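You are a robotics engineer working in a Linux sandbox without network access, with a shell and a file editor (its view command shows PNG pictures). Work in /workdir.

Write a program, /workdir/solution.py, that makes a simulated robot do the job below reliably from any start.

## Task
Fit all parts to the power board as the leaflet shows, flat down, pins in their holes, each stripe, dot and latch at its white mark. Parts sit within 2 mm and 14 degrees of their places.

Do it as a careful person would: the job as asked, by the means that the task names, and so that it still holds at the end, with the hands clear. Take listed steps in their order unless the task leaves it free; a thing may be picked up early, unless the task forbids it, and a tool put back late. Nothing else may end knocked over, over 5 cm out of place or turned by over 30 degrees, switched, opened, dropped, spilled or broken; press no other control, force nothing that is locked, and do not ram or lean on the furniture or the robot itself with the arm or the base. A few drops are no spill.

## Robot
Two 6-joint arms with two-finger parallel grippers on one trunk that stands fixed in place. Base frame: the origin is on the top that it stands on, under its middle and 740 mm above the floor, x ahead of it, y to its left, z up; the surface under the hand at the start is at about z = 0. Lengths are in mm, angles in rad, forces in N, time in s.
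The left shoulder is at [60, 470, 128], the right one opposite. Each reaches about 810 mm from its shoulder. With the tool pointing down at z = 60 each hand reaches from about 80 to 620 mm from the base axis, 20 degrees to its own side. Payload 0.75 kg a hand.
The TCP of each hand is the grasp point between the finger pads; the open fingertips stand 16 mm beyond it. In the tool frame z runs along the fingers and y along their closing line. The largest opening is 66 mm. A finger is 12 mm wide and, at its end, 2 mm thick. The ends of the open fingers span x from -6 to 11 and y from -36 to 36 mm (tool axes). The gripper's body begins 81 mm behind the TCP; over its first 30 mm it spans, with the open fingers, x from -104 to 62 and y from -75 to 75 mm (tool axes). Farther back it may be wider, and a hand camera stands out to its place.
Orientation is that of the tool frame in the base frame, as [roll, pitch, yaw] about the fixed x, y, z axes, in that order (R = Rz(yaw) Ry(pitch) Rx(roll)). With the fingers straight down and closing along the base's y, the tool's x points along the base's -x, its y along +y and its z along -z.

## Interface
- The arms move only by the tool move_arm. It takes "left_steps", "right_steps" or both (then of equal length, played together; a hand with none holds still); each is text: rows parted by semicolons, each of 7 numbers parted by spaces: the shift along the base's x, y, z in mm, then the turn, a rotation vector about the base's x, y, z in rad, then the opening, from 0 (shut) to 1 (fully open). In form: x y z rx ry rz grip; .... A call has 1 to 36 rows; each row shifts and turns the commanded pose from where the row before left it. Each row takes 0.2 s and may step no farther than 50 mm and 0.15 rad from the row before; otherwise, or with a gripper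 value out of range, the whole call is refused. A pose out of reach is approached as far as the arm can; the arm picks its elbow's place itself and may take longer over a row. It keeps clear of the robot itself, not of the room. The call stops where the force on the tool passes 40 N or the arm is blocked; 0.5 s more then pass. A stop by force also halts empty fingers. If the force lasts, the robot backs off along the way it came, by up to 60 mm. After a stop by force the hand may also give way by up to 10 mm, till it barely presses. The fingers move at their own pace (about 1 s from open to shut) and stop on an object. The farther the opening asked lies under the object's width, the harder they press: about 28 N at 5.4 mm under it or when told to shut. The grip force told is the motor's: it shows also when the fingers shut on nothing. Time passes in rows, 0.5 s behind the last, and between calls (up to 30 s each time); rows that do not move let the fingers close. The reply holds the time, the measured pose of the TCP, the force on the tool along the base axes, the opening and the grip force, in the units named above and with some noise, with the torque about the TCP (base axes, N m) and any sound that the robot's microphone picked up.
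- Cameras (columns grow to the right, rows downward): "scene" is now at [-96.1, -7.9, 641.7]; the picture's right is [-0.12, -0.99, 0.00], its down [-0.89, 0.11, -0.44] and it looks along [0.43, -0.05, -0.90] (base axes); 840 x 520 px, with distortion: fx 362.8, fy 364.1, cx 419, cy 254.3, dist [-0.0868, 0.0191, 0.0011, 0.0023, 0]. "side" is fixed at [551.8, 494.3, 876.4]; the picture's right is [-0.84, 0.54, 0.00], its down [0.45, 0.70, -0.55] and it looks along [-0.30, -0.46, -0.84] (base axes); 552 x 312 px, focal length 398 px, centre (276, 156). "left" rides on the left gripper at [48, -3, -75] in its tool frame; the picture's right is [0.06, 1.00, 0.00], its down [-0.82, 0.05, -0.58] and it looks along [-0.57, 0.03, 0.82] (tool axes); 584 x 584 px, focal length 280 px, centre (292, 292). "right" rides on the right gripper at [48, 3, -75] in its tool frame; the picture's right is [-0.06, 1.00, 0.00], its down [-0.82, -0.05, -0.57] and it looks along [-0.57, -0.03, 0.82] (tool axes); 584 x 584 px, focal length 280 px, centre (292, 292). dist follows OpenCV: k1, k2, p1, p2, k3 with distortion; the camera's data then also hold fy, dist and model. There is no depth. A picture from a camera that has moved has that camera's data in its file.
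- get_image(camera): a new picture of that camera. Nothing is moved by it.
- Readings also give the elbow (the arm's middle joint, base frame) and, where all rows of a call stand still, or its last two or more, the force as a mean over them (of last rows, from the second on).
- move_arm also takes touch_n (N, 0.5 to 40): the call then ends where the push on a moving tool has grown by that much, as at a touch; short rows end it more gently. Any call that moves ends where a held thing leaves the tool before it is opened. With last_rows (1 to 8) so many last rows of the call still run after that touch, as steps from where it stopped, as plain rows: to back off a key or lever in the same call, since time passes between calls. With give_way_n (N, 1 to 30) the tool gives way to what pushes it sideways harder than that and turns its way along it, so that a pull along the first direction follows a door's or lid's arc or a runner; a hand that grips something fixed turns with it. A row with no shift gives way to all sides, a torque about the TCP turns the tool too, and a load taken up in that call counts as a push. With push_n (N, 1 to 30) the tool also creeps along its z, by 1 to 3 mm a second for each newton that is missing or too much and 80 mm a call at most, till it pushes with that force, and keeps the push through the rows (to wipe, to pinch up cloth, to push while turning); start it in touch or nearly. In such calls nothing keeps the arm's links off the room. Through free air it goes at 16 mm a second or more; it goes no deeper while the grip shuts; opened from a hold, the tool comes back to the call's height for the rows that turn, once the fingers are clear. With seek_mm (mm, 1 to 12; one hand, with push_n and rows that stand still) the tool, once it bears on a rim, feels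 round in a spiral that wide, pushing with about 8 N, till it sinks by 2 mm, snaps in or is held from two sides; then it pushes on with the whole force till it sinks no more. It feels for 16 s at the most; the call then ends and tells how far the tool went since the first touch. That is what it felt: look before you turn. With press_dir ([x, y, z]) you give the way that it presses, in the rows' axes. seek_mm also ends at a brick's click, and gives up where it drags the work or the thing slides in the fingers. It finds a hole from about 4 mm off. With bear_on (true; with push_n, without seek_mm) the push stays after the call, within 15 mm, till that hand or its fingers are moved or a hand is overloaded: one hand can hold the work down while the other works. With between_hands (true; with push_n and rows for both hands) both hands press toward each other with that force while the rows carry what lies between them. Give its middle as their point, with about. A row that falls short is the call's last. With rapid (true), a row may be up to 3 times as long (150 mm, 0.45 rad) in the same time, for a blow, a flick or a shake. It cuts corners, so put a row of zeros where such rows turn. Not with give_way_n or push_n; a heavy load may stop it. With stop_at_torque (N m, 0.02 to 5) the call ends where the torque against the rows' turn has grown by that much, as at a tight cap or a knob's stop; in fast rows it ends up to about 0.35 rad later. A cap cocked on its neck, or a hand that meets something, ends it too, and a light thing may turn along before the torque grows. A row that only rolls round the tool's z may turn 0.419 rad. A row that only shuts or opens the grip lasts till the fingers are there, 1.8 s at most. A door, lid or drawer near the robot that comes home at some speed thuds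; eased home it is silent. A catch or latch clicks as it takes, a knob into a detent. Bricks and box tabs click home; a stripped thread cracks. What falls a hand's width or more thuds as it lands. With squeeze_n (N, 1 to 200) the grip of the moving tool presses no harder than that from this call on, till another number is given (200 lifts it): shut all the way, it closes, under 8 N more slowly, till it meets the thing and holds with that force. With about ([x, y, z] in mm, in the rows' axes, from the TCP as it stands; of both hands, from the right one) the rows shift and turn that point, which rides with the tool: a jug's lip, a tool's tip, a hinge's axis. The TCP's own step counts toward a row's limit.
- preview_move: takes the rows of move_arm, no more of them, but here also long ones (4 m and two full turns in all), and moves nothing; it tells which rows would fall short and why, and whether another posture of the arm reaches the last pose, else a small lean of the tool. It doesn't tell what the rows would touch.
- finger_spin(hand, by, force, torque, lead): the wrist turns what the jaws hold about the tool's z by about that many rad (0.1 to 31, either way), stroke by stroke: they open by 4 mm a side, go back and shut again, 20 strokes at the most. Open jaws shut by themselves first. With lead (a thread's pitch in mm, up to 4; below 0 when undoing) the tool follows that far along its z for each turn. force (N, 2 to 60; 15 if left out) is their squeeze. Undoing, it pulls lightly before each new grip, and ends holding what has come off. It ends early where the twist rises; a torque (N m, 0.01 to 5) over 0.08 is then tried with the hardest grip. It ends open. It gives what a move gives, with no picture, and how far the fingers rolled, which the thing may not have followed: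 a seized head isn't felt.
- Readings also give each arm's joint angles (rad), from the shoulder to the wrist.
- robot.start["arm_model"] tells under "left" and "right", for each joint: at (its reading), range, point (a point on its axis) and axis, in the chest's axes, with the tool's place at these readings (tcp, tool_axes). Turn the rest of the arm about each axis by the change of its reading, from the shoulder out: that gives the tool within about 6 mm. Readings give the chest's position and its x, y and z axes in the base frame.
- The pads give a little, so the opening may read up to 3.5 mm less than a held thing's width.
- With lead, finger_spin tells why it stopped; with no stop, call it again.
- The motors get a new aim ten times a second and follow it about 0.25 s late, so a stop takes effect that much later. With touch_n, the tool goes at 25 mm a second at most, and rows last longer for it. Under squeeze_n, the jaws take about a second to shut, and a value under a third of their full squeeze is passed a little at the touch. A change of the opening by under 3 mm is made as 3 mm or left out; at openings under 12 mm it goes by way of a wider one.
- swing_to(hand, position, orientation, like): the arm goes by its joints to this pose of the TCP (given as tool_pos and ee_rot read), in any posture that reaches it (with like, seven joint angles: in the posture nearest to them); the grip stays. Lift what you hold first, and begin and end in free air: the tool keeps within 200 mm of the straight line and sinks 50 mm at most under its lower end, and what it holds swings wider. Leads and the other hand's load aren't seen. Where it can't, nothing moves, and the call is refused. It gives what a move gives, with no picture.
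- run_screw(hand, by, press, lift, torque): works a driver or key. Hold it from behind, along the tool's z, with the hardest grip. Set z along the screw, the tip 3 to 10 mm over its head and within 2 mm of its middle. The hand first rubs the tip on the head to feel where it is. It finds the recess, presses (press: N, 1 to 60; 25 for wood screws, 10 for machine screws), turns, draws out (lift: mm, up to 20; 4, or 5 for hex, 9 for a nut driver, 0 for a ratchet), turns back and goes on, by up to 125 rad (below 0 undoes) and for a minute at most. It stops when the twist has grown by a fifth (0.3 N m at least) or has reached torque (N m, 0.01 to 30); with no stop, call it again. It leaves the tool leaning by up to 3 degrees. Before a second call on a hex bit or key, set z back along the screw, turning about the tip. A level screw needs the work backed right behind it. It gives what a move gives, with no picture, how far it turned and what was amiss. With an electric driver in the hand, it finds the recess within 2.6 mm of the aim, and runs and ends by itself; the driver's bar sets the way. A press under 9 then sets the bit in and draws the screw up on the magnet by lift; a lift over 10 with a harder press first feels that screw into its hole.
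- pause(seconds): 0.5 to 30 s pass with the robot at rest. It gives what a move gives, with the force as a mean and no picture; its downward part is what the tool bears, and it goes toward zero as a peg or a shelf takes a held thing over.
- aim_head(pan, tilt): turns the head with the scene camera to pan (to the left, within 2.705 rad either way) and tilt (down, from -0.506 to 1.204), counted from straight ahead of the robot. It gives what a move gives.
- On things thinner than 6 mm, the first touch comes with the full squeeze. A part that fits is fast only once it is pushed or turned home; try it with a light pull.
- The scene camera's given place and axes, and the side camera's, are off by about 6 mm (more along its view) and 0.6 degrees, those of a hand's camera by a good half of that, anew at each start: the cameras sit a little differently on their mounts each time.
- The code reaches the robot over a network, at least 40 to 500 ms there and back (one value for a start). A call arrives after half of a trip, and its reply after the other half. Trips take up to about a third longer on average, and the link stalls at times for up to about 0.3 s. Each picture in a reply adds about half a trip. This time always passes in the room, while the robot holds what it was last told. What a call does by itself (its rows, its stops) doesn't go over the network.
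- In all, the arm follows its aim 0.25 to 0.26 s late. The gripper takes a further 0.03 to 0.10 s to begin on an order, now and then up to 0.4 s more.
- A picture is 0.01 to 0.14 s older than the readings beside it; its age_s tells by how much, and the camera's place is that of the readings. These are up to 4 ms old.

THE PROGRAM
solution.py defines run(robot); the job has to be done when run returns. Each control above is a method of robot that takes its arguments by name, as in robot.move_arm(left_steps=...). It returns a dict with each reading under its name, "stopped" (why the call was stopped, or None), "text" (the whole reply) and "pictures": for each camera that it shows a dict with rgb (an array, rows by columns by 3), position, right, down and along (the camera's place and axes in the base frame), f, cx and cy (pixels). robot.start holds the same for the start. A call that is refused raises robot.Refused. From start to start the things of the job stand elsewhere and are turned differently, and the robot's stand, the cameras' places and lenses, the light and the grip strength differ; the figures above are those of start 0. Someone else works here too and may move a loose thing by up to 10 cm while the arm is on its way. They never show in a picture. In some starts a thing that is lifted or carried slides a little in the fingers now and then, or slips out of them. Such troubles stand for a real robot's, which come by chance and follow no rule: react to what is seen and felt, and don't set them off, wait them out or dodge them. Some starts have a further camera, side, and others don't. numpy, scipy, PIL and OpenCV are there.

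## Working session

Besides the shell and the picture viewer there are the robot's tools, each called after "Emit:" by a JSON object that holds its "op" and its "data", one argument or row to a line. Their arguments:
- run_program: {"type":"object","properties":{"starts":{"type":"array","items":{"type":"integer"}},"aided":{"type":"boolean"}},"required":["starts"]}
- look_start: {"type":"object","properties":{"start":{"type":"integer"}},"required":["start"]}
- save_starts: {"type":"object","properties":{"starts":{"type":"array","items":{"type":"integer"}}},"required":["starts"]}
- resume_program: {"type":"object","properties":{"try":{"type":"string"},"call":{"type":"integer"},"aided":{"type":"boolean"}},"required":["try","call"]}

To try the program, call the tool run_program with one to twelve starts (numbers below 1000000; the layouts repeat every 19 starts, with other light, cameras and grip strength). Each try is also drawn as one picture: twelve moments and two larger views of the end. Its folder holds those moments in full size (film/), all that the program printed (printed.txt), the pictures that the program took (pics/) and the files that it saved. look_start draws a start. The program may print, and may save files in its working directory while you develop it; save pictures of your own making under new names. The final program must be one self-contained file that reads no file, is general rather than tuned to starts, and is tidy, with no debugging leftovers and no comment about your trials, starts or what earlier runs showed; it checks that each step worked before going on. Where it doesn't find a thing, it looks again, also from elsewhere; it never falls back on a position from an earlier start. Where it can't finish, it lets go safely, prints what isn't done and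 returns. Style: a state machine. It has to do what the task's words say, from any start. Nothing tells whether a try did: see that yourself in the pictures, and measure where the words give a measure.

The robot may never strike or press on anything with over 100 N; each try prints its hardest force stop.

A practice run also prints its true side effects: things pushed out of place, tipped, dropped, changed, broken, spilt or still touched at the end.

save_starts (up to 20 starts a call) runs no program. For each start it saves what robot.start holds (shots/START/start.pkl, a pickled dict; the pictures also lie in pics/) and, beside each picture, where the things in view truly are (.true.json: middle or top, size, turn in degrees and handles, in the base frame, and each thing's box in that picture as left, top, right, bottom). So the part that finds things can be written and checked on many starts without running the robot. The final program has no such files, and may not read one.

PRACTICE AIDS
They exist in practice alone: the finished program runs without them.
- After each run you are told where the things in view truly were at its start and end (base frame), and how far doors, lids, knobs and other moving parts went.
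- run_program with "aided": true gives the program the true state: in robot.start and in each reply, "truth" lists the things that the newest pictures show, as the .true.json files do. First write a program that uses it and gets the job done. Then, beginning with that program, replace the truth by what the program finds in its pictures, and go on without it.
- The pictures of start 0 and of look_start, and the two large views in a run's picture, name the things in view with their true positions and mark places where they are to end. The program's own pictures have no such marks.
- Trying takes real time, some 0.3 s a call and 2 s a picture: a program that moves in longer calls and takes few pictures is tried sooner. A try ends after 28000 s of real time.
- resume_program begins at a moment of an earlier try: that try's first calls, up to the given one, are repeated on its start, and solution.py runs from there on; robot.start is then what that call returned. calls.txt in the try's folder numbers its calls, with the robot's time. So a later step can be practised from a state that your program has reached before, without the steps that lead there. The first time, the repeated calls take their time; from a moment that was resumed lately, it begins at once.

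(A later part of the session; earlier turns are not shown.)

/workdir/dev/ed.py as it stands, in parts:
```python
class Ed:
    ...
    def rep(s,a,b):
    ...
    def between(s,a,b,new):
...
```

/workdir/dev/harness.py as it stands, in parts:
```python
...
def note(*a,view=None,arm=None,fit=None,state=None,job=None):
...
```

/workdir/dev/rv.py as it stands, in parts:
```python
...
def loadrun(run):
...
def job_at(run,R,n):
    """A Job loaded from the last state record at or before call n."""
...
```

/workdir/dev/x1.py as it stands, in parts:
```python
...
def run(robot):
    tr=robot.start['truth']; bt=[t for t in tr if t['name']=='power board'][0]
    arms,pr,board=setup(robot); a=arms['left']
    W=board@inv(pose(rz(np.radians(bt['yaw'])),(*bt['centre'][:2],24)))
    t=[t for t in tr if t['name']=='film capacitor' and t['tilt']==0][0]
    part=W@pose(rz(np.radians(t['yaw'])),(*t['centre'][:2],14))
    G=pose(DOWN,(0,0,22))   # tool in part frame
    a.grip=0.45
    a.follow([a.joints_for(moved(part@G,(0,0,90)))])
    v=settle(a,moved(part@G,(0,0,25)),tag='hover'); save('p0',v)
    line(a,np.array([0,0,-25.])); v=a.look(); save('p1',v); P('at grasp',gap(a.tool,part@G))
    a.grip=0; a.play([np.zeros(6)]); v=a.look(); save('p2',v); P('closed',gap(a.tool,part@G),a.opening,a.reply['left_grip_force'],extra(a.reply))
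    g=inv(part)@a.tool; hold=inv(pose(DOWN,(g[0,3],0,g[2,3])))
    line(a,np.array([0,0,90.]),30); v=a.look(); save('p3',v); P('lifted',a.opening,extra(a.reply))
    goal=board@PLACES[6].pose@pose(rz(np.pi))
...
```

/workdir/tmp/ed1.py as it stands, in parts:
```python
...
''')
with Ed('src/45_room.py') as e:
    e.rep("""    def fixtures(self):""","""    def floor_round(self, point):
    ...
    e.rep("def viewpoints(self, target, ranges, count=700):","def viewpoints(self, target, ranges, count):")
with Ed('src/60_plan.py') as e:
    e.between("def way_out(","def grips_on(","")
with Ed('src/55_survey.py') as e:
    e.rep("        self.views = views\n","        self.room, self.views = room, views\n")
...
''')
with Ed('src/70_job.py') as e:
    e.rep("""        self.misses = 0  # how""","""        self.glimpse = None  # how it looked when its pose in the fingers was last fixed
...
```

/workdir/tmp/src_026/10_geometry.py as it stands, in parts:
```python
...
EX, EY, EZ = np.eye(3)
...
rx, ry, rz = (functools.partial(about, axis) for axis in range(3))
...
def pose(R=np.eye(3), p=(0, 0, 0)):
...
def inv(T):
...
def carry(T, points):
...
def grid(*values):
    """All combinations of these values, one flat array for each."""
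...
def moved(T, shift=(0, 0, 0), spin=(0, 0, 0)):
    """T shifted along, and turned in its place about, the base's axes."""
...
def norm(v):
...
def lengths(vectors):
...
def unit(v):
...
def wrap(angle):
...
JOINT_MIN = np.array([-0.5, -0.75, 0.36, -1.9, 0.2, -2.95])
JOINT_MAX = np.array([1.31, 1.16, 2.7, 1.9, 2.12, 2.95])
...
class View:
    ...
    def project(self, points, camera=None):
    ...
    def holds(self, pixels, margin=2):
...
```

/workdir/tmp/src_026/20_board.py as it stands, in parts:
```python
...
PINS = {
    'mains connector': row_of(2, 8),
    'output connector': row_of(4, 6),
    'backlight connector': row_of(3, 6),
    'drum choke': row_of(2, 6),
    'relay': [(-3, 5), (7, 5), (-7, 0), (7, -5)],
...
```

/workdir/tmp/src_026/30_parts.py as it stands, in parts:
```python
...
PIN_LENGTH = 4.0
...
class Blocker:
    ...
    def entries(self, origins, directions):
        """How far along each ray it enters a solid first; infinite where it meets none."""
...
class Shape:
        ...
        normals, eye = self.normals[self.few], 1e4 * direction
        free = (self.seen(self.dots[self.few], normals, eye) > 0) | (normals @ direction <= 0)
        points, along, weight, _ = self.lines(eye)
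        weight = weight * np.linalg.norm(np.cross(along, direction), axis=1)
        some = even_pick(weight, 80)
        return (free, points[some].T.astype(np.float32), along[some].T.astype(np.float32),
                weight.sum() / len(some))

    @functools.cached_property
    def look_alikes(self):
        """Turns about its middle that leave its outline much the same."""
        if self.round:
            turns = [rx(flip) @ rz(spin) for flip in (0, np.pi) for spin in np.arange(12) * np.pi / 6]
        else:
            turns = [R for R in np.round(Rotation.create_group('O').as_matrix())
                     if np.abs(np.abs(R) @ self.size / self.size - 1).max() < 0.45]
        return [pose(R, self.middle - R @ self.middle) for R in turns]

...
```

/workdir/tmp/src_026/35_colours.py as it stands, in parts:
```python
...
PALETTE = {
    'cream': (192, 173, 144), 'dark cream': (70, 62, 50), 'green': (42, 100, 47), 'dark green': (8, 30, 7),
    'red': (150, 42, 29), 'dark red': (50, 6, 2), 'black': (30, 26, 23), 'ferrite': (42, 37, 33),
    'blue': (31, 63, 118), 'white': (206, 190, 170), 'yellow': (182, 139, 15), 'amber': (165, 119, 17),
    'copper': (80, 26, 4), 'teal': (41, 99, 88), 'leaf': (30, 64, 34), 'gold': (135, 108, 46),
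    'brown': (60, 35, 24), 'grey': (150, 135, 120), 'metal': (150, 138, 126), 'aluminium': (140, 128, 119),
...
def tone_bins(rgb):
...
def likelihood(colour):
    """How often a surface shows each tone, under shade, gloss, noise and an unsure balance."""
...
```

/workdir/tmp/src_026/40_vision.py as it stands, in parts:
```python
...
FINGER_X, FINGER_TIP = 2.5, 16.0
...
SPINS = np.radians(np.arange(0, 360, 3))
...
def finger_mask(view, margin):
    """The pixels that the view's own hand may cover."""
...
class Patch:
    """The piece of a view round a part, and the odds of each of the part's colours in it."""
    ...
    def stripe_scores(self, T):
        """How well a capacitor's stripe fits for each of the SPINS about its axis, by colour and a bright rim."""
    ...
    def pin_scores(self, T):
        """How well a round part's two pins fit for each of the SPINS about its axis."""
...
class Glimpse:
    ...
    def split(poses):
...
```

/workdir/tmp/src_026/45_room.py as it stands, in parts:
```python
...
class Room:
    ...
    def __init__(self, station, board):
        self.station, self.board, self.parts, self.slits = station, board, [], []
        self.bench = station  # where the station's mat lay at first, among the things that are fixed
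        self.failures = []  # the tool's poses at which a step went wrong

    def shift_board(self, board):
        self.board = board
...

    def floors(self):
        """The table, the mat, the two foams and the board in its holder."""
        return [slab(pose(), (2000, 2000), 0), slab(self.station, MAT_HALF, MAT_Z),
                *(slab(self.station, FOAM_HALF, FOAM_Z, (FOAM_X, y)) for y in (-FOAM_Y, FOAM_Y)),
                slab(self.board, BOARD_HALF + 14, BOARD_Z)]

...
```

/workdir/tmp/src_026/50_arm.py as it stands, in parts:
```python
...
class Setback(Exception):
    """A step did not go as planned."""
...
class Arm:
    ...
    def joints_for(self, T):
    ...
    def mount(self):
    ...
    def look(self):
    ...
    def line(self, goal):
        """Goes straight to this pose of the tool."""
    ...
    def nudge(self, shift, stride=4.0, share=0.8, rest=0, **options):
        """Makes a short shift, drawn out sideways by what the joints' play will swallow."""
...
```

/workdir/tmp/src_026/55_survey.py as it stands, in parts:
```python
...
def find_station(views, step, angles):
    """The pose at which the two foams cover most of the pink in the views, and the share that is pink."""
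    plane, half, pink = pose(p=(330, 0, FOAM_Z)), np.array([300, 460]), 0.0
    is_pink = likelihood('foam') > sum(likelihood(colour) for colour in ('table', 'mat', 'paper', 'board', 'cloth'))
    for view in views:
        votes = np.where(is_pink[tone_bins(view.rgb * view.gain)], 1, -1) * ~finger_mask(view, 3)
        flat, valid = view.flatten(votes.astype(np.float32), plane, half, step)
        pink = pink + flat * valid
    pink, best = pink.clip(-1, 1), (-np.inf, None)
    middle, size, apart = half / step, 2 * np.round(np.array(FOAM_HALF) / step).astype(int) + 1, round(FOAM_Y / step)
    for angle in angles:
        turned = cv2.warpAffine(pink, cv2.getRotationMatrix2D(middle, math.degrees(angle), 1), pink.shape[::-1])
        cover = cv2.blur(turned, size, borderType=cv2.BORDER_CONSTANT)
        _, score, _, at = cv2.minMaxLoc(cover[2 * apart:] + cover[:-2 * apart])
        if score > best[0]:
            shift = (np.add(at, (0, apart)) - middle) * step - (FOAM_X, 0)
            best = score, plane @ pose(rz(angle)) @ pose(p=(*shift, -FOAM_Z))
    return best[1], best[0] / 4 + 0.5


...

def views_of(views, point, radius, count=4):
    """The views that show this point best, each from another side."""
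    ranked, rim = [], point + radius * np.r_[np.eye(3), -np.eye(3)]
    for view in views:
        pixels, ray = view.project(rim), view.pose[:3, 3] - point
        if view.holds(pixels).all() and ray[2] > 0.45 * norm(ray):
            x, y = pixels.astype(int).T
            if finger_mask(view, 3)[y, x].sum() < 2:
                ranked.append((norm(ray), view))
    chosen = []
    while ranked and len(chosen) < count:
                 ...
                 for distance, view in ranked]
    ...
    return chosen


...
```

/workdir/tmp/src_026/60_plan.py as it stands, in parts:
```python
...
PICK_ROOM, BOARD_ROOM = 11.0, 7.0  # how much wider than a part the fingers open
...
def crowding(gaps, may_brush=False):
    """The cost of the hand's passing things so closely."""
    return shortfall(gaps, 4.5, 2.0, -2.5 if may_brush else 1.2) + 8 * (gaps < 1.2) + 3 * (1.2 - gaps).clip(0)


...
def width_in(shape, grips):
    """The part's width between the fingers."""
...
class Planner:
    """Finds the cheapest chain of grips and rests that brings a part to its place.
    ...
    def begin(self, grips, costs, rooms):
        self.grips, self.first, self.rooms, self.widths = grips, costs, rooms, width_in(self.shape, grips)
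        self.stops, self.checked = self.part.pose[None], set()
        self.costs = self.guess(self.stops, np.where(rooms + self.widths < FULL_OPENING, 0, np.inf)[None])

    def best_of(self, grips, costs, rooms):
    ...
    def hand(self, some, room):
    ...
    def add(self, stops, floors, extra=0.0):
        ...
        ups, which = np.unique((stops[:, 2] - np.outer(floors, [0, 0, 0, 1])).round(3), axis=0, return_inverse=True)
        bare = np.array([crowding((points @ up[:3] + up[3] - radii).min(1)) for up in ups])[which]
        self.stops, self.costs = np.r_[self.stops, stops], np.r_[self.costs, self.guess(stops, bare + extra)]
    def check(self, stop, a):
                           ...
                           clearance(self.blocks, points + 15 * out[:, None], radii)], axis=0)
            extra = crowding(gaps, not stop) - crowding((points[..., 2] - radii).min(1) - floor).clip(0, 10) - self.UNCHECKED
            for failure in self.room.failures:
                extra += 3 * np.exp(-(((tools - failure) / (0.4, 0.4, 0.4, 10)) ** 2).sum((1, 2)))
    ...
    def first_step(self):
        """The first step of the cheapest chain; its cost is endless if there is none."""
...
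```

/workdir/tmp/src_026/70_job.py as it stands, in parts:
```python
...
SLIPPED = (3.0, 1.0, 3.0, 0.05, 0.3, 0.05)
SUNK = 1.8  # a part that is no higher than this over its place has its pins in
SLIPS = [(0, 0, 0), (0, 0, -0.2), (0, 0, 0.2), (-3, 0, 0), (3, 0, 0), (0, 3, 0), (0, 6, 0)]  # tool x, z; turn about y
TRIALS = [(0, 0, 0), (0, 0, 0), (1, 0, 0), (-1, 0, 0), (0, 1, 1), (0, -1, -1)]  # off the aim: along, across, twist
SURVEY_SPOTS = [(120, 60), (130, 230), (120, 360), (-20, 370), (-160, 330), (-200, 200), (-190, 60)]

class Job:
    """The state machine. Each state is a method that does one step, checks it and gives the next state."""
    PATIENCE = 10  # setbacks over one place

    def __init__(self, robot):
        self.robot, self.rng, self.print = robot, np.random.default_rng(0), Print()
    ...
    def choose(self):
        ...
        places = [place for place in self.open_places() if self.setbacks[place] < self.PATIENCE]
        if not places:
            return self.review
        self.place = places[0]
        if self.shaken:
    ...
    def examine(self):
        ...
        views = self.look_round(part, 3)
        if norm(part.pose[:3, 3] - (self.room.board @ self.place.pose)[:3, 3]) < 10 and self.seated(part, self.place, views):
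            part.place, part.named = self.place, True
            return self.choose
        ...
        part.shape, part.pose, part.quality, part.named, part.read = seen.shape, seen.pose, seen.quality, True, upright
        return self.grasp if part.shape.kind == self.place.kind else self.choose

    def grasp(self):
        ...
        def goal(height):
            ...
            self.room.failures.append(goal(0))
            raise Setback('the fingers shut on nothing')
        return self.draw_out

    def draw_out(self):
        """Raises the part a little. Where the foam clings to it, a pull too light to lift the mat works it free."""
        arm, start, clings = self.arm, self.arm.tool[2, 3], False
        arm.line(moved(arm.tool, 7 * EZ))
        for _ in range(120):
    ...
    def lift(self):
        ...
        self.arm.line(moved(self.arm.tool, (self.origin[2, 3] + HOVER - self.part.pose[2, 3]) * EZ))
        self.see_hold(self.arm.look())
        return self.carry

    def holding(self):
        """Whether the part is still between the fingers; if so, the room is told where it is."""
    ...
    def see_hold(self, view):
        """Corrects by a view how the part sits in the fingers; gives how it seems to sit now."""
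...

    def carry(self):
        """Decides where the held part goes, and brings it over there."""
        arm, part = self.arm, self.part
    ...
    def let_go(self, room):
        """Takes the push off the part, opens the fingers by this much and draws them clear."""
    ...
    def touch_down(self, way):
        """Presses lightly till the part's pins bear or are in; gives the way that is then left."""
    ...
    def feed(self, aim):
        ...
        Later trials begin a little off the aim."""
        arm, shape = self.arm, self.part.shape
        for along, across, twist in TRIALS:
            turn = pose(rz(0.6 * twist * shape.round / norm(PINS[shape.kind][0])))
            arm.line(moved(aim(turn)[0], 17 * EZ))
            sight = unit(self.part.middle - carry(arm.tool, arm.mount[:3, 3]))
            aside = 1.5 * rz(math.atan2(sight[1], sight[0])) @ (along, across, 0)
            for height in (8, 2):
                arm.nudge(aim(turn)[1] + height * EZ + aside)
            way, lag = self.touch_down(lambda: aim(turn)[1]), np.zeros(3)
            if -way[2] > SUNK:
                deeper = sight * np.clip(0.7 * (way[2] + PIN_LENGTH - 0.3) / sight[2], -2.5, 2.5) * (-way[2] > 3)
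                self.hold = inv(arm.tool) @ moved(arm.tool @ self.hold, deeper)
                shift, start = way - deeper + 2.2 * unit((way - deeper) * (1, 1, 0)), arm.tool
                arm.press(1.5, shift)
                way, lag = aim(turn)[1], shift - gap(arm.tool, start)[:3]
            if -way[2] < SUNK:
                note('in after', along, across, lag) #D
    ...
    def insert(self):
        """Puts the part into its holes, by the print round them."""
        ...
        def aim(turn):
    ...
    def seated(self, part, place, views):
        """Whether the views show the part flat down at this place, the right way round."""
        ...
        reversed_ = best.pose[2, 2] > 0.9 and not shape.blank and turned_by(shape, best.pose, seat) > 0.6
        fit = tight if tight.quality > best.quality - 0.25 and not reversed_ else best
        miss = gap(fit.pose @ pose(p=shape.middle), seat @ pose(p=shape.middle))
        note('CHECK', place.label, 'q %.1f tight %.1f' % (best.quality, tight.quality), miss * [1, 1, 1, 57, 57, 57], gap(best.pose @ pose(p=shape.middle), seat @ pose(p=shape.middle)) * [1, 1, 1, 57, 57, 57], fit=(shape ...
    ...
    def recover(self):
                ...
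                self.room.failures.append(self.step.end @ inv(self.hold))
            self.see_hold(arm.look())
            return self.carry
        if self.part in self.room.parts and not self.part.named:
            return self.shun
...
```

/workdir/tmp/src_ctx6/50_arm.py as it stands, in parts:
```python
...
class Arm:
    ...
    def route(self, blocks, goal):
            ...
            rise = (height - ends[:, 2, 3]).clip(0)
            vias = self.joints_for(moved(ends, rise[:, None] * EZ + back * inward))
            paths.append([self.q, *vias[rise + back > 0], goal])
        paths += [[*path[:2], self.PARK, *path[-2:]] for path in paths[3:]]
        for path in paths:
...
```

View /workdir/tmp/a.png

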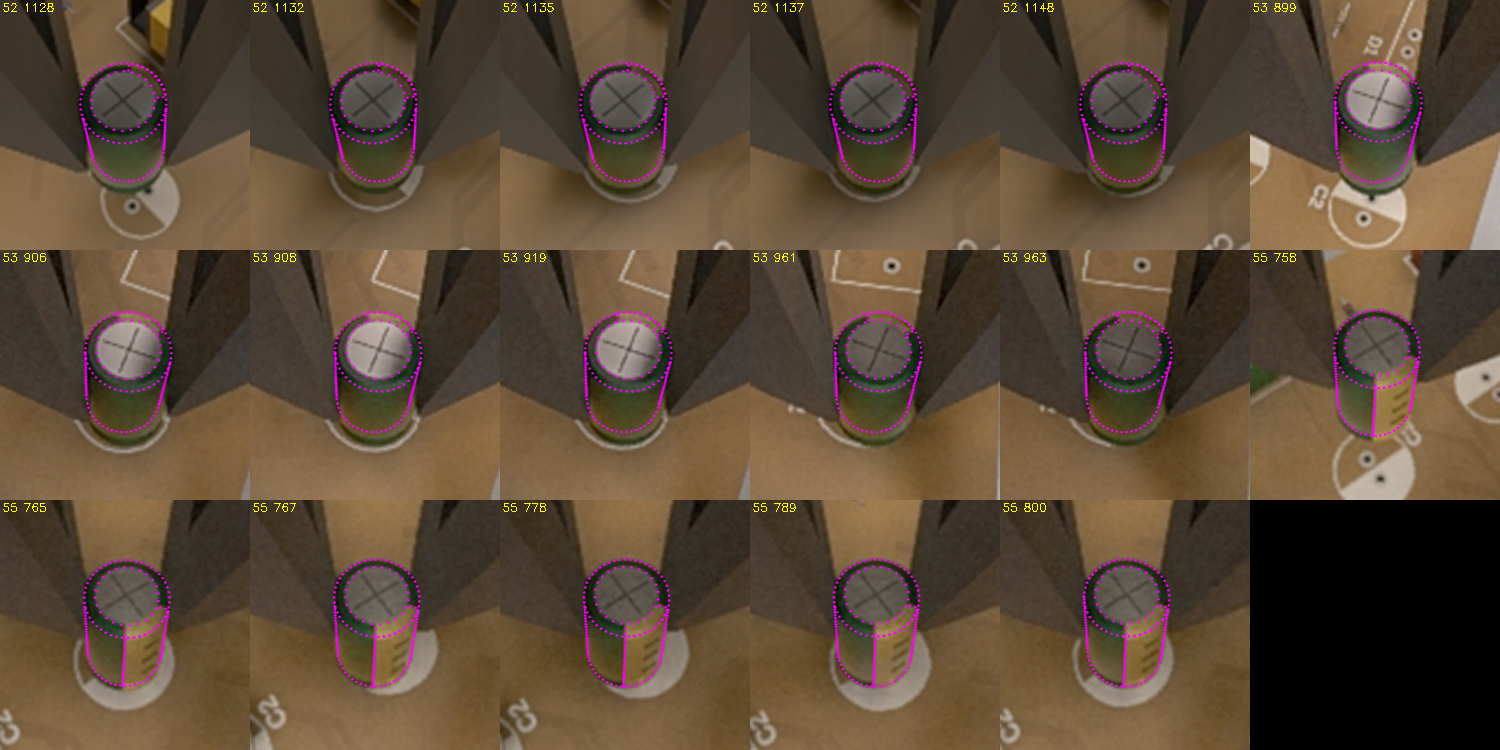

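```bash
cd /workdir/dev; export PYTHONPATH=.:$PYTHONPATH; cat harness.py | cut -c1-220; cat > ../tmp/h6.py <<'E'
from rv import *
for run,n in (('026_start52',1310),('026_start58',1266),('026_start55',1392)):
    R,V=loadrun(run); r=[r for r in R if r[0]=='state' and r[2]=='carry' and r[1]<=n][-1] if 0 else None
    job=job_at(run,R,n-1 if 0 else n)
    print([ (r[1],r[2]) for r in R if r[0]=='state' and n-3<=r[1]<=n+1])
    job.holding(); p=job.part
    P=Planner(job.room,job.arms,p,job.place,job.arm); st=P.first_step()
    a=job.arms.index(job.arm); c=P.costs[:,a,-1]
    print(run,st.cost,p.read,p.spun,'stops',len(P.stops),'finite with this grip',np.isfinite(c).sum(), 'tool in part',(inv(p.pose)@job.arm.tool)[:3].round(2))
    pts,rad=P.hand(slice(-1,None),BOARD_ROOM); pts=carry(P.grips[-1:],pts)[0]
    print(' lowest finger over part bottom',(carry(p.pose,pts)[:,2]-rad).min()-carry(p.pose,p.shape.hull)[:,2].min())
E
python3 ../tmp/h6.py
```

```text
import pickle, time, os, glob, traceback
np.set_printoptions(precision=1,suppress=True,linewidth=190)
class Spy:
    def __init__(s,robot): s.r=robot; s.start=robot.start; s.Refused=robot.Refused; s.n=0; s.t=robot.start['time_s']
    def __getattr__(s,name):
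        def f(**k):
            s.n+=1; out=getattr(s.r,name)(**k); s.truth=out.get('truth') or getattr(s,'truth0',None); s.truth0=s.truth; s.t=out.get('time_s',s.t)
            if REC and 'left_tool_pos' in out: pickle.dump(('call',s.n,name,k,{a:b for a,b in out.items() if a not in('pictures','text','truth')}),REC)
            if out.get('stopped') or 'out of reach' in out.get('text',''): note('STOP',str(out.get('stopped'))[:150],'REACH' if 'out of reach' in out['text'] else '')
            return out
        return f
MAXSET=12; SEEN=[]; SPY=None; OUT=None; REC=None; T0=time.time(); STOP_AFTER=int(os.environ.get('STOP_AFTER',99))
def dump(job):
    ix=lambda L,x: None if x not in L else L.index(x)
    return dict(arms=[{k:v for k,v in a.__dict__.items() if k not in('robot','reply')} for a in job.arms],slits=[(b.pose,b.half) for b in job.room.slits],failures=job.room.failures,station=job.room.station,board=job.room
        parts=[dict(p.__dict__,shape=p.shape.kind,place=ix(PLACES,p.place)) for p in job.room.parts],arm=ix(job.arms,job.arm),place=ix(PLACES,job.place),part=ix(job.room.parts,job.part),
        hold=job.hold,step=job.step and dict(job.step.__dict__,arm=job.arms.index(job.step.arm)),bench=job.room.bench,extra={k:getattr(job,k) for k in('origin','misses','dropped','shaken','reviews')},sheet=job.print.shee
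def load(job,d):
    at=lambda L,i: None if i is None else L[i]
    for a,v in zip(job.arms,d['arms']): a.__dict__.update(v)
    job.room=Room(d['station'],d['board']); job.room.parts=[Part(**dict(p,shape=shapes()[p['shape']],place=at(PLACES,p['place']))) for p in d['parts']]
    job.room.slits=[Block(*b) for b in d['slits']]; job.room.failures=d['failures']
    job.arm,job.place,job.part,job.hold=at(job.arms,d['arm']),at(PLACES,d['place']),at(job.room.parts,d['part']),d['hold']
    job.room.bench=d.get('bench',d['station']); job.__dict__.update(d['extra'] or {})
    job.step=d['step'] and Step(**dict(d['step'],arm=job.arms[d['step']['arm']]))
def note(*a,view=None,arm=None,fit=None,state=None,job=None):
    if SPY is None: return
    if view is not None: pickle.dump(('view',SPY.n,arm,{k:v for k,v in view.__dict__.items() if k!='rgb'}),REC)
    if fit is not None: pickle.dump(('fit',SPY.n,a[0],fit),REC)
    if state is not None:
        a=('==',state.__name__,job.place.label if job.place else '','t=%.0f cpu=%.0f real=%.0f'%(SPY.t,time.process_time(),time.time()-T0))
        if job.room and job.room.parts: pickle.dump(('state',SPY.n,SPY.t,state.__name__,dump(job)),REC); SEEN.append(1)
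        if state.__name__=='choose' and sum(bool(p.place) for p in job.room.parts)>=LIMIT: raise SystemExit
        if job.setbacks[job.place]>=MAXSET or time.time()-T0>REAL or os.path.exists('/workdir/STOP'): raise SystemExit
    if a: print(SPY.n,*[np.array(x) if isinstance(x,list) and x and isinstance(x[0],float) else x for x in a],file=OUT,flush=True)
    REC.flush()
def records(run):
    f=open(f'/workdir/runs/{run}/rec.pkl','rb')
    while True:
        try: yield pickle.load(f)
        except EOFError: return
def run(robot):
    global SPY,OUT,REC
    SPY=Spy(robot); OUT=open('out.txt','w'); REC=open('rec.pkl','wb'); job=Job(SPY)
    if robot.start['time_s']>0:
        r=[r for r in records(RESUME[0]) if r[0]=='state' and r[1]==RESUME[1]][-1]; load(job,r[4]); SPY.n=r[1]; f=next(q for q in records(RESUME[0]) if q[0]=='state')[4]
        if f.get('sheet') is not None: job.print.sheets[0.5],job.print.keys,job.print.letters=f['sheet'],f['keys'],[]
        job.prepare=getattr(job,r[3])
    try: job.run()
    except SystemExit: pass
    except Exception: note('CRASH',traceback.format_exc()); print(traceback.format_exc()[-600:])
    print('fitted',sum(bool(p.place) for p in job.room.parts),'setbacks',sum(job.setbacks.values()),'cpu %.0f'%time.process_time(),'rss %.0f'%(__import__('resource').getrusage(0).ru_maxrss/1024))
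[(1307, 2454.4), (1308, 2455.8), (1310, 2457.5), (1311, 2459.5)]
026_start52 inf False True stops 522 finite with this grip 1 tool in part [[ 0.01 -0.83  0.56 -6.04]
 [-0.01 -0.56 -0.83  9.02]
 [ 1.    0.   -0.02  8.87]]
 lowest finger over part bottom 1.1609662077773493
[(1263, 2063.2), (1264, 2064.9), (1266, 2066.5), (1267, 2068.4)]
026_start58 inf False True stops 526 finite with this grip 1 tool in part [[-0.04  0.95 -0.32  3.4 ]
 [-0.15 -0.33 -0.93 10.1 ]
 [-0.99  0.02  0.16  9.53]]
 lowest finger over part bottom 0.1294596847339733
[(1389, 2515.6), (1390, 2517.0), (1392, 2518.7), (1393, 2520.8)]
026_start55 inf True False stops 527 finite with this grip 1 tool in part [[  0.77  -0.07   0.63 -10.91]
 [ -0.06  -1.    -0.05   0.83]
 [  0.63   0.    -0.78  14.91]]
 lowest finger over part bottom 4.720855698225037
```

```bash
cd /workdir
sed -n '/^class View/,/^class [A-Z]/p' src/10_geometry.py | cut -c1-160; sed -n '/^class Blocker/,/^class [A-Z]/p' src/30_parts.py src/10_geometry.py | cut -c1-160 | head -40; cd dev; bash lg.sh 026_start52 1760 1790 | cut -c1-150; sed -n '/def move(/,/def nudge/p;/def travel/,/^    def [a-z]/p;/def strain/,/^    def [a-z]/p;/def take/,/^    def [a-z]/p' ../src/50_arm.py
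```

```text
class View:
    """A picture without distortion, and the pose of its camera."""
    masked = False  # the pixels that are to be left out

    def __init__(self, picture):
        self.rgb = np.ascontiguousarray(picture['rgb'])
        self.f, self.centre = picture['f'], np.array([picture['cx'], picture['cy']]) - 0.5
        if picture.get('dist') is not None:
            K = np.array([[self.f, 0, self.centre[0]], [0, self.f, self.centre[1]], [0, 0, 1]])
            raw = K.copy()
            raw[1, 1] = picture['fy']
            self.rgb = cv2.undistort(self.rgb, raw, np.asarray(picture['dist'], float), None, K)
        axes = np.array([picture['right'], picture['down'], picture['along']]).T
        self.told = pose(Rotation.from_matrix(axes).as_matrix(), picture['position'])
        self.pose, self.gain, self.tool, self.opening = self.told, np.ones(3), None, 0.0
        self.size = np.array(self.rgb.shape[1::-1])

    def project(self, points, camera=None):
        camera = self.pose if camera is None else camera
        local = (points - camera[:3, 3]) @ camera[:3, :3]
        return local[..., :2] / np.maximum(local[..., 2:], 1.0) * self.f + self.centre

    def rays(self, pixels):
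        flat = (np.asarray(pixels, float) - self.centre) / self.f
        return np.concatenate([flat, np.ones_like(flat[..., :1])], -1) @ self.pose[:3, :3].T

    def ground(self, pixels, z):
        """Where these pixels lie if they are at the height z."""
        rays = self.rays(pixels)
        return self.pose[:3, 3] + rays * (z - self.pose[2, 3]) / np.minimum(rays[..., 2:], -1e-3)

    def holds(self, pixels, margin=2):
        return ((pixels >= margin) & (pixels <= self.size - 1 - margin)).all(-1)

    def outline(self, corners, margin=0):
        """The pixels that a convex thing with these corners covers."""
        hull = cv2.convexHull(self.project(corners).clip(-3000, 3000).round().astype(np.int32))
        mask = cv2.fillConvexPoly(np.zeros(self.rgb.shape[:2], np.uint8), hull, 1)
        return cv2.dilate(mask, np.ones((2 * margin + 1,) * 2, np.uint8)) > 0

    def without(self, others, own):
        """A copy in which other things are masked, unless they are behind this one; all are given by corners."""
        view, eye, mine = copy.copy(self), self.pose[:2, 3], self.outline(own, 2)
        for corners in others:
            behind = norm(corners.mean(0)[:2] - eye) > norm(own.mean(0)[:2] - eye)
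            view.masked = view.masked | self.outline(corners, 1) & ~(mine & behind)
        return view

    def flatten(self, image, plane, half, step):
        """The image as seen square onto a plane (rows along its y), and where it is valid."""
        u, v = (np.arange(-round(h / step), round(h / step) + 1) * step for h in half)
        points = plane[:3, 3] + u[None, :, None] * plane[:3, 0] + v[:, None, None] * plane[:3, 1]
        pixels = self.project(points).astype(np.float32)
        return cv2.remap(image, pixels, None, cv2.INTER_LINEAR), self.holds(pixels)
class Blocker:
    """Tells where rays meet a set of solids."""

    def __init__(self, solids):
        faces = [list(solid.faces()) for solid in solids]
        self.normals = np.array([n for group in faces for _, n, _ in group], np.float32)
        self.levels = np.array([n @ ring[0] for group in faces for ring, n, _ in group], np.float32)
        self.firsts = np.cumsum([0] + [len(group) for group in faces[:-1]])

    def entries(self, origins, directions):
        """How far along each ray it enters a solid first; infinite where it meets none."""
        room = self.levels - origins.astype(np.float32) @ self.normals.T
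        rate = directions.astype(np.float32) @ self.normals.T + np.float32(1e-9)
        reach = room / rate
        enter = np.maximum.reduceat(np.where(rate < 0, reach, 0), self.firsts, axis=1).clip(0)
        leave = np.minimum.reduceat(np.where(rate > 0, reach, np.inf), self.firsts, axis=1)
        return np.where(enter < leave, enter, np.inf).min(1)

    def inside(self, points, skin=0.0):
        """For each point and solid, whether the point lies in the solid."""
        return np.maximum.reduceat(points @ self.normals.T - self.levels, self.firsts, axis=1) < skin


def spread_directions(count):
    k = np.arange(count) + 0.5
    z, angle = 1 - 2 * k / count, k * 2.399963
    return np.c_[np.sqrt(1 - z * z) * np.cos(angle), np.sqrt(1 - z * z) * np.sin(angle), z]


def even_pick(weights, count):
    total = np.cumsum(weights)
    return np.searchsorted(total, (np.arange(count) * 0.618034 + 0.3) % 1 * total[-1])


class Shape:
1761 miss [1.3 -0.8 3.2 -0.3 -0.7 0.2] [4.1 13.1 4.2] q 3.2 
1763 miss [-2.6 1.5 3.8 0.4 -0.6 1.7] [0.2 2.7 4.8] q 3.3 
1763 trial failed
1764 SETBACK stand the pins did not drop in
recover carry 1766 carry cost 8.1 rest 0 [307.5 -278.4 26.4]
1767 STOP None REACH
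1767 SETBACK carry the arm fell short
recover carry 1769 carry cost 8.3 rest -0 [313.1 -271. 26.4]
1770 STOP None REACH
1770 SETBACK carry the arm fell short
recover carry 1772 carry cost 8.2 rest -0 [372.8 -210.7 26.4]
1773 STOP None REACH
1773 SETBACK carry the arm fell short
recover carry 1775 carry cost 8.3 rest 0 [318.9 171.6 26.4]
set_down 1777 miss [-1.3 -3.1 32.5 0.8 -0.6 0.4] [5.5 15.9 -1.3] q 2.0 
1779 miss [-1.5 2.7 15.3 -0.2 -0.5 0.3] [-4.2 -10.6 0.8] q 2.3 
1782 down [-1.3 2.7 -0. -0.2 0.2 -0.2] [-4.6 -13.8 4.6]
choose resurvey 
    def take(self, reply):
        self.reply, self.opening = reply, reply[self.name + '_opening']
        self.force = np.array(reply[self.name + '_wrist_force'], float)
        self.q = np.delete(reply[self.name + '_joint angles'], 2) + self.bias

    def tool_at(self, q):
    def strain(self, q):
        """A cost that grows toward the ends of the joints' ranges and the singular postures."""
        room = np.minimum(q - JOINT_MIN, JOINT_MAX - q)
        room[..., 4] = np.minimum(room[..., 4], q[..., 4] + self.errors[10] - JOINT_MIN[4])
        cost = ((1 - room / (0.1, 0.2, 0.3, 0.5, 0.4, 0.3)).clip(0) ** 2).sum(-1) + 0.15 * q[..., 3] ** 2
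        return np.where((room > 0).all(-1), cost, np.inf)

    def limb_clearance(self, blocks, q):
    def move(self, path, stride=45.0, rest=2):
        """Goes by the joints through these postures, taking up their play as they reverse, and comes to rest."""
        q, edge, steps = self.q, self.edge, []
        aim = self.command_for(q, edge)
        for goal in path:
            turned = np.where(abs(goal - q) > 0.0007, np.sign(goal - q), edge)
            slack = (turned - edge) * self.friction(q)[1]
            if abs(slack).max() > 0.01 and abs(goal - q).max() > 0.01:
                steps += self.rows(aim, aim + slack, stride)
                aim, slack = aim + slack, 0
            end = aim + slack + self.command_for(goal, turned) - self.command_for(q, turned)
            steps += self.rows(aim, end, stride)
            far, aim, q, edge = abs(goal - q) > 0.01, end, goal, turned
        self.play(steps + [np.zeros(6)] * rest)
        sag, play = self.friction(self.q)
        self.edge = np.where(far, edge, ((aim - self.q + sag) / play).clip(-1, 1))

    def line(self, goal):
        """Goes straight to this pose of the tool."""
        way = gap(goal, self.tool)
        shares = np.linspace(0, 1, 2 + int(norm(way[:3]) / 25))[1:]
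        path = self.joints_for(np.array([moved(self.tool, share * way[:3], share * way[3:]) for share in shares]))
        if not abs(np.diff([self.q, *path], axis=0)).max() < 0.8:
            raise Setback('no straight way')
        self.move(path, stride=12.0, rest=1)

    def nudge(self, shift, stride=4.0, share=0.8, rest=0, **options):
    def travel(self, blocks, goal):
        path = self.route(blocks, goal)
        if path is None:
            raise Setback('no free way')
        self.move(path)

    def swing(self, q):
```

```bash
cd /workdir/dev; export PYTHONPATH=.:$PYTHONPATH; grep -c "REACH" ../runs/026_*/out.txt ../runs/025_*/out.txt | grep -v ":0"; cat > ../tmp/h7.py <<'E'
from rv import *
R,V=loadrun('026_start52')
for r in R:
    if r[0]=='call' and r[1] in (1765,1766,1767,1768,1770,1773,1776):
        k=r[3]; o=r[4]; rows=k.get('right_steps','').split(';')
        print(r[1],r[2],len(rows),np.array(o['right_tool_pos']),np.array(o['right_joint angles']).round(2))
        if r[1] in(1767,1770): 
            S=np.array([[float(x) for x in w.split()] for w in rows]); print('  path',(np.cumsum(S[:,:3],0)[::max(1,len(S)//6)]).round().tolist(), S[:,:3].sum(0))
print(JOINT_MIN,JOINT_MAX)
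E
python3 ../tmp/h7.py; grep -n -A3 "^ *176[67]\b" ../runs/026_start52/calls.txt | cut -c1-300 | head; sed -n '/def route/,/^    def [a-z]/p;/def rows/,/^    def [a-z]/p;/def command_for/,/^    def [a-z]/p' ../src/50_arm.py
```

```text
../runs/026_start52/out.txt:3
../runs/025_start43/out.txt:1
1765 pause 1 [330.5 195.5  80.6] [ 1.34  1.14  0.    0.42 -0.72  0.98 -2.15]
1767 move_arm 28 [326.1 183.2 114.4] [ 1.34  1.    0.    0.58 -0.73  0.97 -2.13]
  path [[-0.0, -0.0, -6.0], [0.0, -102.0, 72.0], [64.0, -239.0, 39.0], [64.0, -367.0, 20.0], [20.0, -464.0, 21.0], [-41.0, -521.0, 42.0], [-8.0, -500.0, -16.0]] [   8.64 -486.9   -49.77]
1768 pause 1 [325.9 183.2 114.5] [ 1.34  1.    0.    0.58 -0.73  0.97 -2.13]
1770 move_arm 29 [325.6 182.9 112.4] [ 1.34  1.    0.    0.59 -0.73  0.96 -2.13]
  path [[-2.0, 0.0, -4.0], [-1.0, -100.0, 44.0], [66.0, -238.0, 14.0], [67.0, -365.0, -5.0], [26.0, -457.0, -8.0], [-31.0, -507.0, 6.0], [-29.0, -503.0, -14.0], [7.0, -477.0, -79.0]] [   7.11 -476.84  -79.  ]
1773 move_arm 26 [325.2 183.  113. ] [ 1.34  1.    0.    0.59 -0.73  0.96 -2.13]
1776 move_arm 24 [304.9 145.4  72.7] [ 1.19  0.74  0.    1.12 -0.    0.58 -0.03]
[-0.5  -0.75  0.36 -1.9   0.2  -2.95] [1.31 1.16 2.7  1.9  2.12 2.95]
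1766:1766 3091.4 s get_image
1767:1767 3093.1 s move_arm
1768-1768 3094.2 s pause
1769-1769 3094.4 s get_image
1770-1770 3095.8 s move_arm
    def command_for(self, q, edge):
        sag, play = self.friction(q)
        return q - sag + play * edge

    def rows(self, start, end, stride):
    def rows(self, start, end, stride):
        for count in itertools.count(1):
            poses = forward(self.side, np.linspace(start, end, count + 1))
            steps = np.c_[np.diff(poses[:, :3, 3], axis=0), turn_vector(poses[1:, :3, :3] @ inv(poses[:-1])[:, :3, :3])]
            if lengths(steps[:, :3]).max() <= stride and lengths(steps[:, 3:]).max() <= 0.14:
                return list(steps)

    def play(self, steps, **options):
    def route(self, blocks, goal):
        """Postures that lead to goal with room to spare, or None."""
        if np.isnan(goal).any():
            return None
        least = self.clearance(blocks, np.array([self.q, goal]))
        ends = self.tool_at(np.array([self.q, goal]))

        def free(path):
            if np.isnan(path).any():
                return False
            postures = np.vstack([np.linspace(a, b, 2 + int(abs(b - a).max() / 0.03)) for a, b in zip(path, path[1:])])
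            tips = self.tool_at(postures)[:, :3, 3]
            needed = np.minimum(least - 0.5 + 0.25 * lengths(tips[:, None] - ends[:, :3, 3]), 12).min(1)
            return all((self.clearance(blocks, postures[first::4]) >= needed[first::4]).all() for first in (0, 2, 1, 3)
                       if first < len(postures))

        def steps_from(q):
            steps = q + self.rng.normal(0, (0.3, 0.3, 0.3, 0.3, 0.3, 0.01), (80, 6))
            steps = steps.clip(np.minimum(JOINT_MIN, q), np.maximum(JOINT_MAX, q))
            steps = steps[np.argsort(-self.tool_at(steps)[:, 2, 3])]
            return itertools.islice((step for step in steps if free([q, step])), 8)

        def paths():
            inward = -unit((ends[:, :3, 3] - shoulder(self.side)) * [1, 1, 0])
            for height, back in ((0, 0), (70, 0), (110, 0), (110, 50), (170, 70), (240, 120)):
                rise = (height - ends[:, 2, 3]).clip(0)
                yield self.joints_for(moved(ends, rise[:, None] * EZ + back * inward))[rise + back > 0]
            pairs = list(itertools.product(steps_from(self.q), steps_from(goal)))
            yield from pairs
            yield from ((a, self.PARK, b) for a, b in pairs)

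        if least[1] < -3:
            return None
        return next(([*vias, goal] for vias in paths() if free([self.q, *vias, goal])), None)

    def travel(self, blocks, goal):
```

```bash
cd /workdir; cat > tmp/e1.py <<'E'
import sys; sys.path.insert(0,'dev')
from ed import Ed
with Ed('src/50_arm.py') as e:
    e.rep("""                yield self.joints_for(moved(ends, rise[:, None] * EZ + back * inward))[rise + back > 0]
""","""                vias = self.joints_for(moved(ends, rise[:, None] * EZ + back * inward))
                yield vias.clip(JOINT_MIN, JOINT_MAX)[rise + back > 0]
""")
with Ed('src/35_colours.py') as e:
    e.rep("""@functools.cache
def backdrop():""","""def shows(view, colour, rivals):
    \"\"\"The pixels that are more likely of this colour than of any of its rivals.\"\"\"
    likelier = likelihood(colour) > sum(likelihood(rival) for rival in rivals if rival != colour)
    return likelier[tone_bins(view.rgb * view.gain)]


@functools.cache
def backdrop():""")
with Ed('src/55_survey.py') as e:
    e.rep("""    is_pink = likelihood('foam') > sum(likelihood(colour) for colour in ('table', 'mat', 'paper', 'board', 'cloth'))
""","")
    e.rep("np.where(is_pink[tone_bins(view.rgb * view.gain)], 1, -1) * ~finger_mask(view, 3)",
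          "np.where(shows(view, 'foam', ('table', 'mat', 'paper', 'board', 'cloth')), 1, -1) * ~finger_mask(view, 3)")
    e.rep("""def views_of(views, point""","""def cloth_round(part, views):
    \"\"\"The points beside a part that some views show as cloth, and none as anything else.\"\"\"
    steps = np.arange(-39, 40, 3)
    points = part.middle + np.transpose(grid(steps, steps, np.arange(-15, 16, 3)))
    local, votes = carry(inv(part.pose), points), 0
    for view in views:
        pixels, eye = view.project(points), carry(inv(part.pose), view.pose[:3, 3])
        x, y = pixels.clip(0, view.size - 1).round().astype(int).T
        cloth = cv2.medianBlur(np.uint8(shows(view, 'cloth', PALETTE)), 5)
        plain = view.holds(pixels) & ~finger_mask(view, 3)[y, x] & np.isinf(part.shape.blocker.entries(local, eye - local))
        votes = votes + plain * np.where(cv2.dilate(cloth, np.ones((5, 5), np.uint8))[y, x], 1, -9)
    return points[(votes > 1) & (points[:, 2] > 0)]


def views_of(views, point""")
with Ed('src/45_room.py') as e:
    e.rep("""        self.failures = []  # the tool's poses at which a step went wrong
""","""        self.failures = []  # the tool's poses at which a step went wrong
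        self.cloth = np.zeros((0, 3))  # points of the rag beside the part that is to be taken
""")
    e.rep("""    def floors(self):""","""    def pinched(self, tools, openings, margin=2.5):
        \"\"\"How many points of the rag the fingers would sweep up as they shut at each of these poses.\"\"\"
        x, y, z = np.moveaxis(carry(inv(tools), self.cloth) - (FINGER_X, 0, FINGER_TIP), -1, 0)
        inside = (abs(x) < 5.5 - 0.33 * z + margin) & (abs(y) < np.asarray(openings)[..., None] / 2 + margin)
        return (inside & (-25 < z) & (z < margin)).sum(-1)

    def floors(self):""")
with Ed('src/60_plan.py') as e:
    e.rep("-2.5 if may_brush else 1.2)","np.where(may_brush, -2.5, 1.2))")
    e.rep("""        self.stops, self.checked = self.part.pose[None], set()
""","""        self.stops, self.checked = self.part.pose[None], set()
        self.given = np.arange(len(grips)) >= len(grips) - bool(self.holder)
""")
    e.rep("crowding((points @ up[:3] + up[3] - radii).min(1)) for","crowding((points @ up[:3] + up[3] - radii).min(1), self.given) for")
    e.rep("""            extra = crowding(gaps, not stop) - crowding((points[..., 2] - radii).min(1) - floor).clip(0, 10) - self.UNCHECKED
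""","""            extra = (crowding(gaps, self.given[some] | (not stop)) - self.UNCHECKED
                     - crowding((points[..., 2] - radii).min(1) - floor).clip(0, 10))
            if not stop:
                extra += 6 * np.sqrt(self.room.pinched(tools, self.widths[some] + self.rooms[some]))
""")
with Ed('src/70_job.py') as e:
    e.rep("""SUNK = 1.8  # a part that is no higher than this over its place has its pins in
""","")
    e.rep("""TRIALS = [(0, 0, 0), (0, 0, 0), (1, 0, 0), (-1, 0, 0), (0, 1, 1), (0, -1, -1)]  # off the aim: along, across, twist
""","""# How far off the aim a part's pins are set down in each trial (mm): along the line of sight, across it and round.
TRIALS = [(0, 0, 0), (0, 0, 0), (1.5, 0, 0), (-1.5, 0, 0), (0, 1.5, 0.6), (0, -1.5, -0.6)]
BLIND_TRIALS = [(0, 0, 0), (0, 0, 0), (0, 0, 1.3), (0, 0, -1.3), (1.5, 0, 0.6), (-1.5, 0, -0.6)]  # with no mark to go by
""")
    e.rep("""    PATIENCE = 10  # setbacks over one place
""","""    PATIENCE = 10  # setbacks over one place
    TIME_LIMIT = 5400  # s, after which no further part is taken up
""")
    e.rep("""        if not places:
            return self.review
""","""        if self.arm.reply['time_s'] > self.TIME_LIMIT:
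            return self.finish
        if not places:
            return self.review
""")
    e.rep("""        if norm(part.pose[:3, 3] - (self.room.board @ self.place.pose)[:3, 3]) < 10 and self.seated(part, self.place, views):
""","""        if (norm(part.middle - carry(self.room.board @ self.place.pose, shape.middle)) < 18
                and self.seated(part, self.place, views)):
""")
    e.rep("""        return self.grasp if part.shape.kind == self.place.kind else self.choose
""","""        self.room.cloth = cloth_round(part, views)
        note(' cloth', len(self.room.cloth)) if len(self.room.cloth) else 0 #D
        return self.grasp if part.shape.kind == self.place.kind else self.choose
""")
    e.rep("""            raise Setback('the fingers shut on nothing')
""","""            raise Setback('the fingers shut on nothing')
        thick = arm.opening > width_in(shape, inv(self.hold)) - 0.65
        if thick and part.troubles < 3 and self.room.pinched(arm.tool, step.opening, margin=6):
            self.room.failures.append(goal(0))
            self.let_go(PICK_ROOM)
            raise Setback('the fingers may have caught the rag')
""")
    e.rep("""        self.see_hold(self.arm.look())
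        return self.carry

    def holding""","""        self.see_spin(self.arm.look())
        return self.carry

    def holding""")
    e.rep("""    def carry(self):
""","""    def see_spin(self, view):
        \"\"\"As see_hold, and turns a round part about its axis if its stripe or its pins plainly tell so.\"\"\"
        shape, T = self.part.shape, self.arm.tool @ self.see_hold(view)
        if shape.round:
            patch = Patch(view, shape, carry(T, shape.middle), 4, held=True)
            scores = patch.stripe_scores(T) if shape.sleeve else patch.pin_scores(T)
            best = np.argmax(scores + 1.2 * np.cos(SPINS))
            note(' spin %.0f %.1f %.1f' % (np.degrees(wrap(SPINS[best])), scores[best], scores[0])) #D
            if scores[best] > max(3.5, scores[0] + 1.5 + 0.7 * shape.blank):
                note(' respun') #D
                self.hold = self.hold @ pose(rz(SPINS[best]))
                self.holding()

    def carry(self):
""")
    e.rep("""            self.see_hold(arm.look())
            return self.carry
""","""            self.see_spin(arm.look())
            return self.carry
""")
    e.between("""        arm, shape = self.arm, self.part.shape
        for along, across, twist in TRIALS:""","""                self.hold = inv(arm.tool) @ moved""","""        arm, shape = self.arm, self.part.shape
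        sunk = 1.2 if shape.round else 1.8  # no higher than this over its place, the part has its pins in
        for trial, (along, across, twist) in enumerate(BLIND_TRIALS if shape.blank else TRIALS):
            turn = pose(rz(twist * shape.round / norm(PINS[shape.kind][0])))
            arm.line(moved(aim(turn)[0], 17 * EZ))
            sight = unit(self.part.middle - carry(arm.tool, arm.mount[:3, 3]))
            aside = rz(math.atan2(sight[1], sight[0])) @ (along, across, 0)
            for height in (8, 2):
                arm.nudge(aim(turn)[1] + height * EZ + aside)
            way, lag = self.touch_down(lambda: aim(turn)[1]), np.zeros(3)
            if -way[2] > sunk:
                on_pins = -way[2] > (1.8 if shape.round and trial else 3)
                deeper = on_pins * sight * np.clip(0.7 * (way[2] + PIN_LENGTH - 0.3) / sight[2], -2.5, 2.5)
""")
    e.rep("            if -way[2] < SUNK:","            if -way[2] < sunk:")
    e.rep("""        fit = tight if tight.quality > best.quality - 0.25 and not reversed_ else best
""","""        apart = lengths(carry(best.pose, shape.hull)[:, None] - carry(seat, shape.hull)).min(1).mean()
        fit = tight if tight.quality > best.quality - np.interp(apart, (2.5, 5), (0.25, 1.0)) and not reversed_ else best
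""")
E
python3 tmp/e1.py; cd dev; sed -i "s/failures=job.room.failures,station/failures=job.room.failures,cloth=job.room.cloth,station/; s/job.room.failures=d\['failures'\]/job.room.failures=d['failures']; job.room.cloth=d.get('cloth',job.room.cloth)/" harness.py; python3 build.py; grep -n "hull" ../src/30_parts.py | head; grep -n "def carry" -A6 ../src/10_geometry.py;  grep -n "^def inv\|^inv" -A5 ../src/*.py | head
```

```text
2580 lines
94:        self.hull = np.vstack([ring for solid in solids for ring in (solid.low, solid.high)] + [tips])
95:        self.hull = self.hull[ConvexHull(self.hull).vertices]
44:def carry(T, points):
45-    shift = T[..., None, :3, 3] if np.ndim(points) > 1 else T[..., :3, 3]
46-    return np.asarray(points, float) @ np.swapaxes(T[..., :3, :3], -1, -2) + shift
47-
48-
49-def grid(*values):
50-    """All combinations of these values, one flat array for each."""
../src/10_geometry.py:40:def inv(T):
../src/10_geometry.py-41-    return np.linalg.inv(T)
../src/10_geometry.py-42-
../src/10_geometry.py-43-
../src/10_geometry.py-44-def carry(T, points):
../src/10_geometry.py-45-    shift = T[..., None, :3, 3] if np.ndim(points) > 1 else T[..., :3, 3]
--
../src/10_geometry.py:117:def inverse(side, T):
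../src/10_geometry.py-118-    """The joint angles that give the tool pose T; they hold a NaN where it is too far."""
../src/10_geometry.py-119-    w = T[..., :3, 3] - T[..., :3, 2] * HAND - shoulder(side)
```

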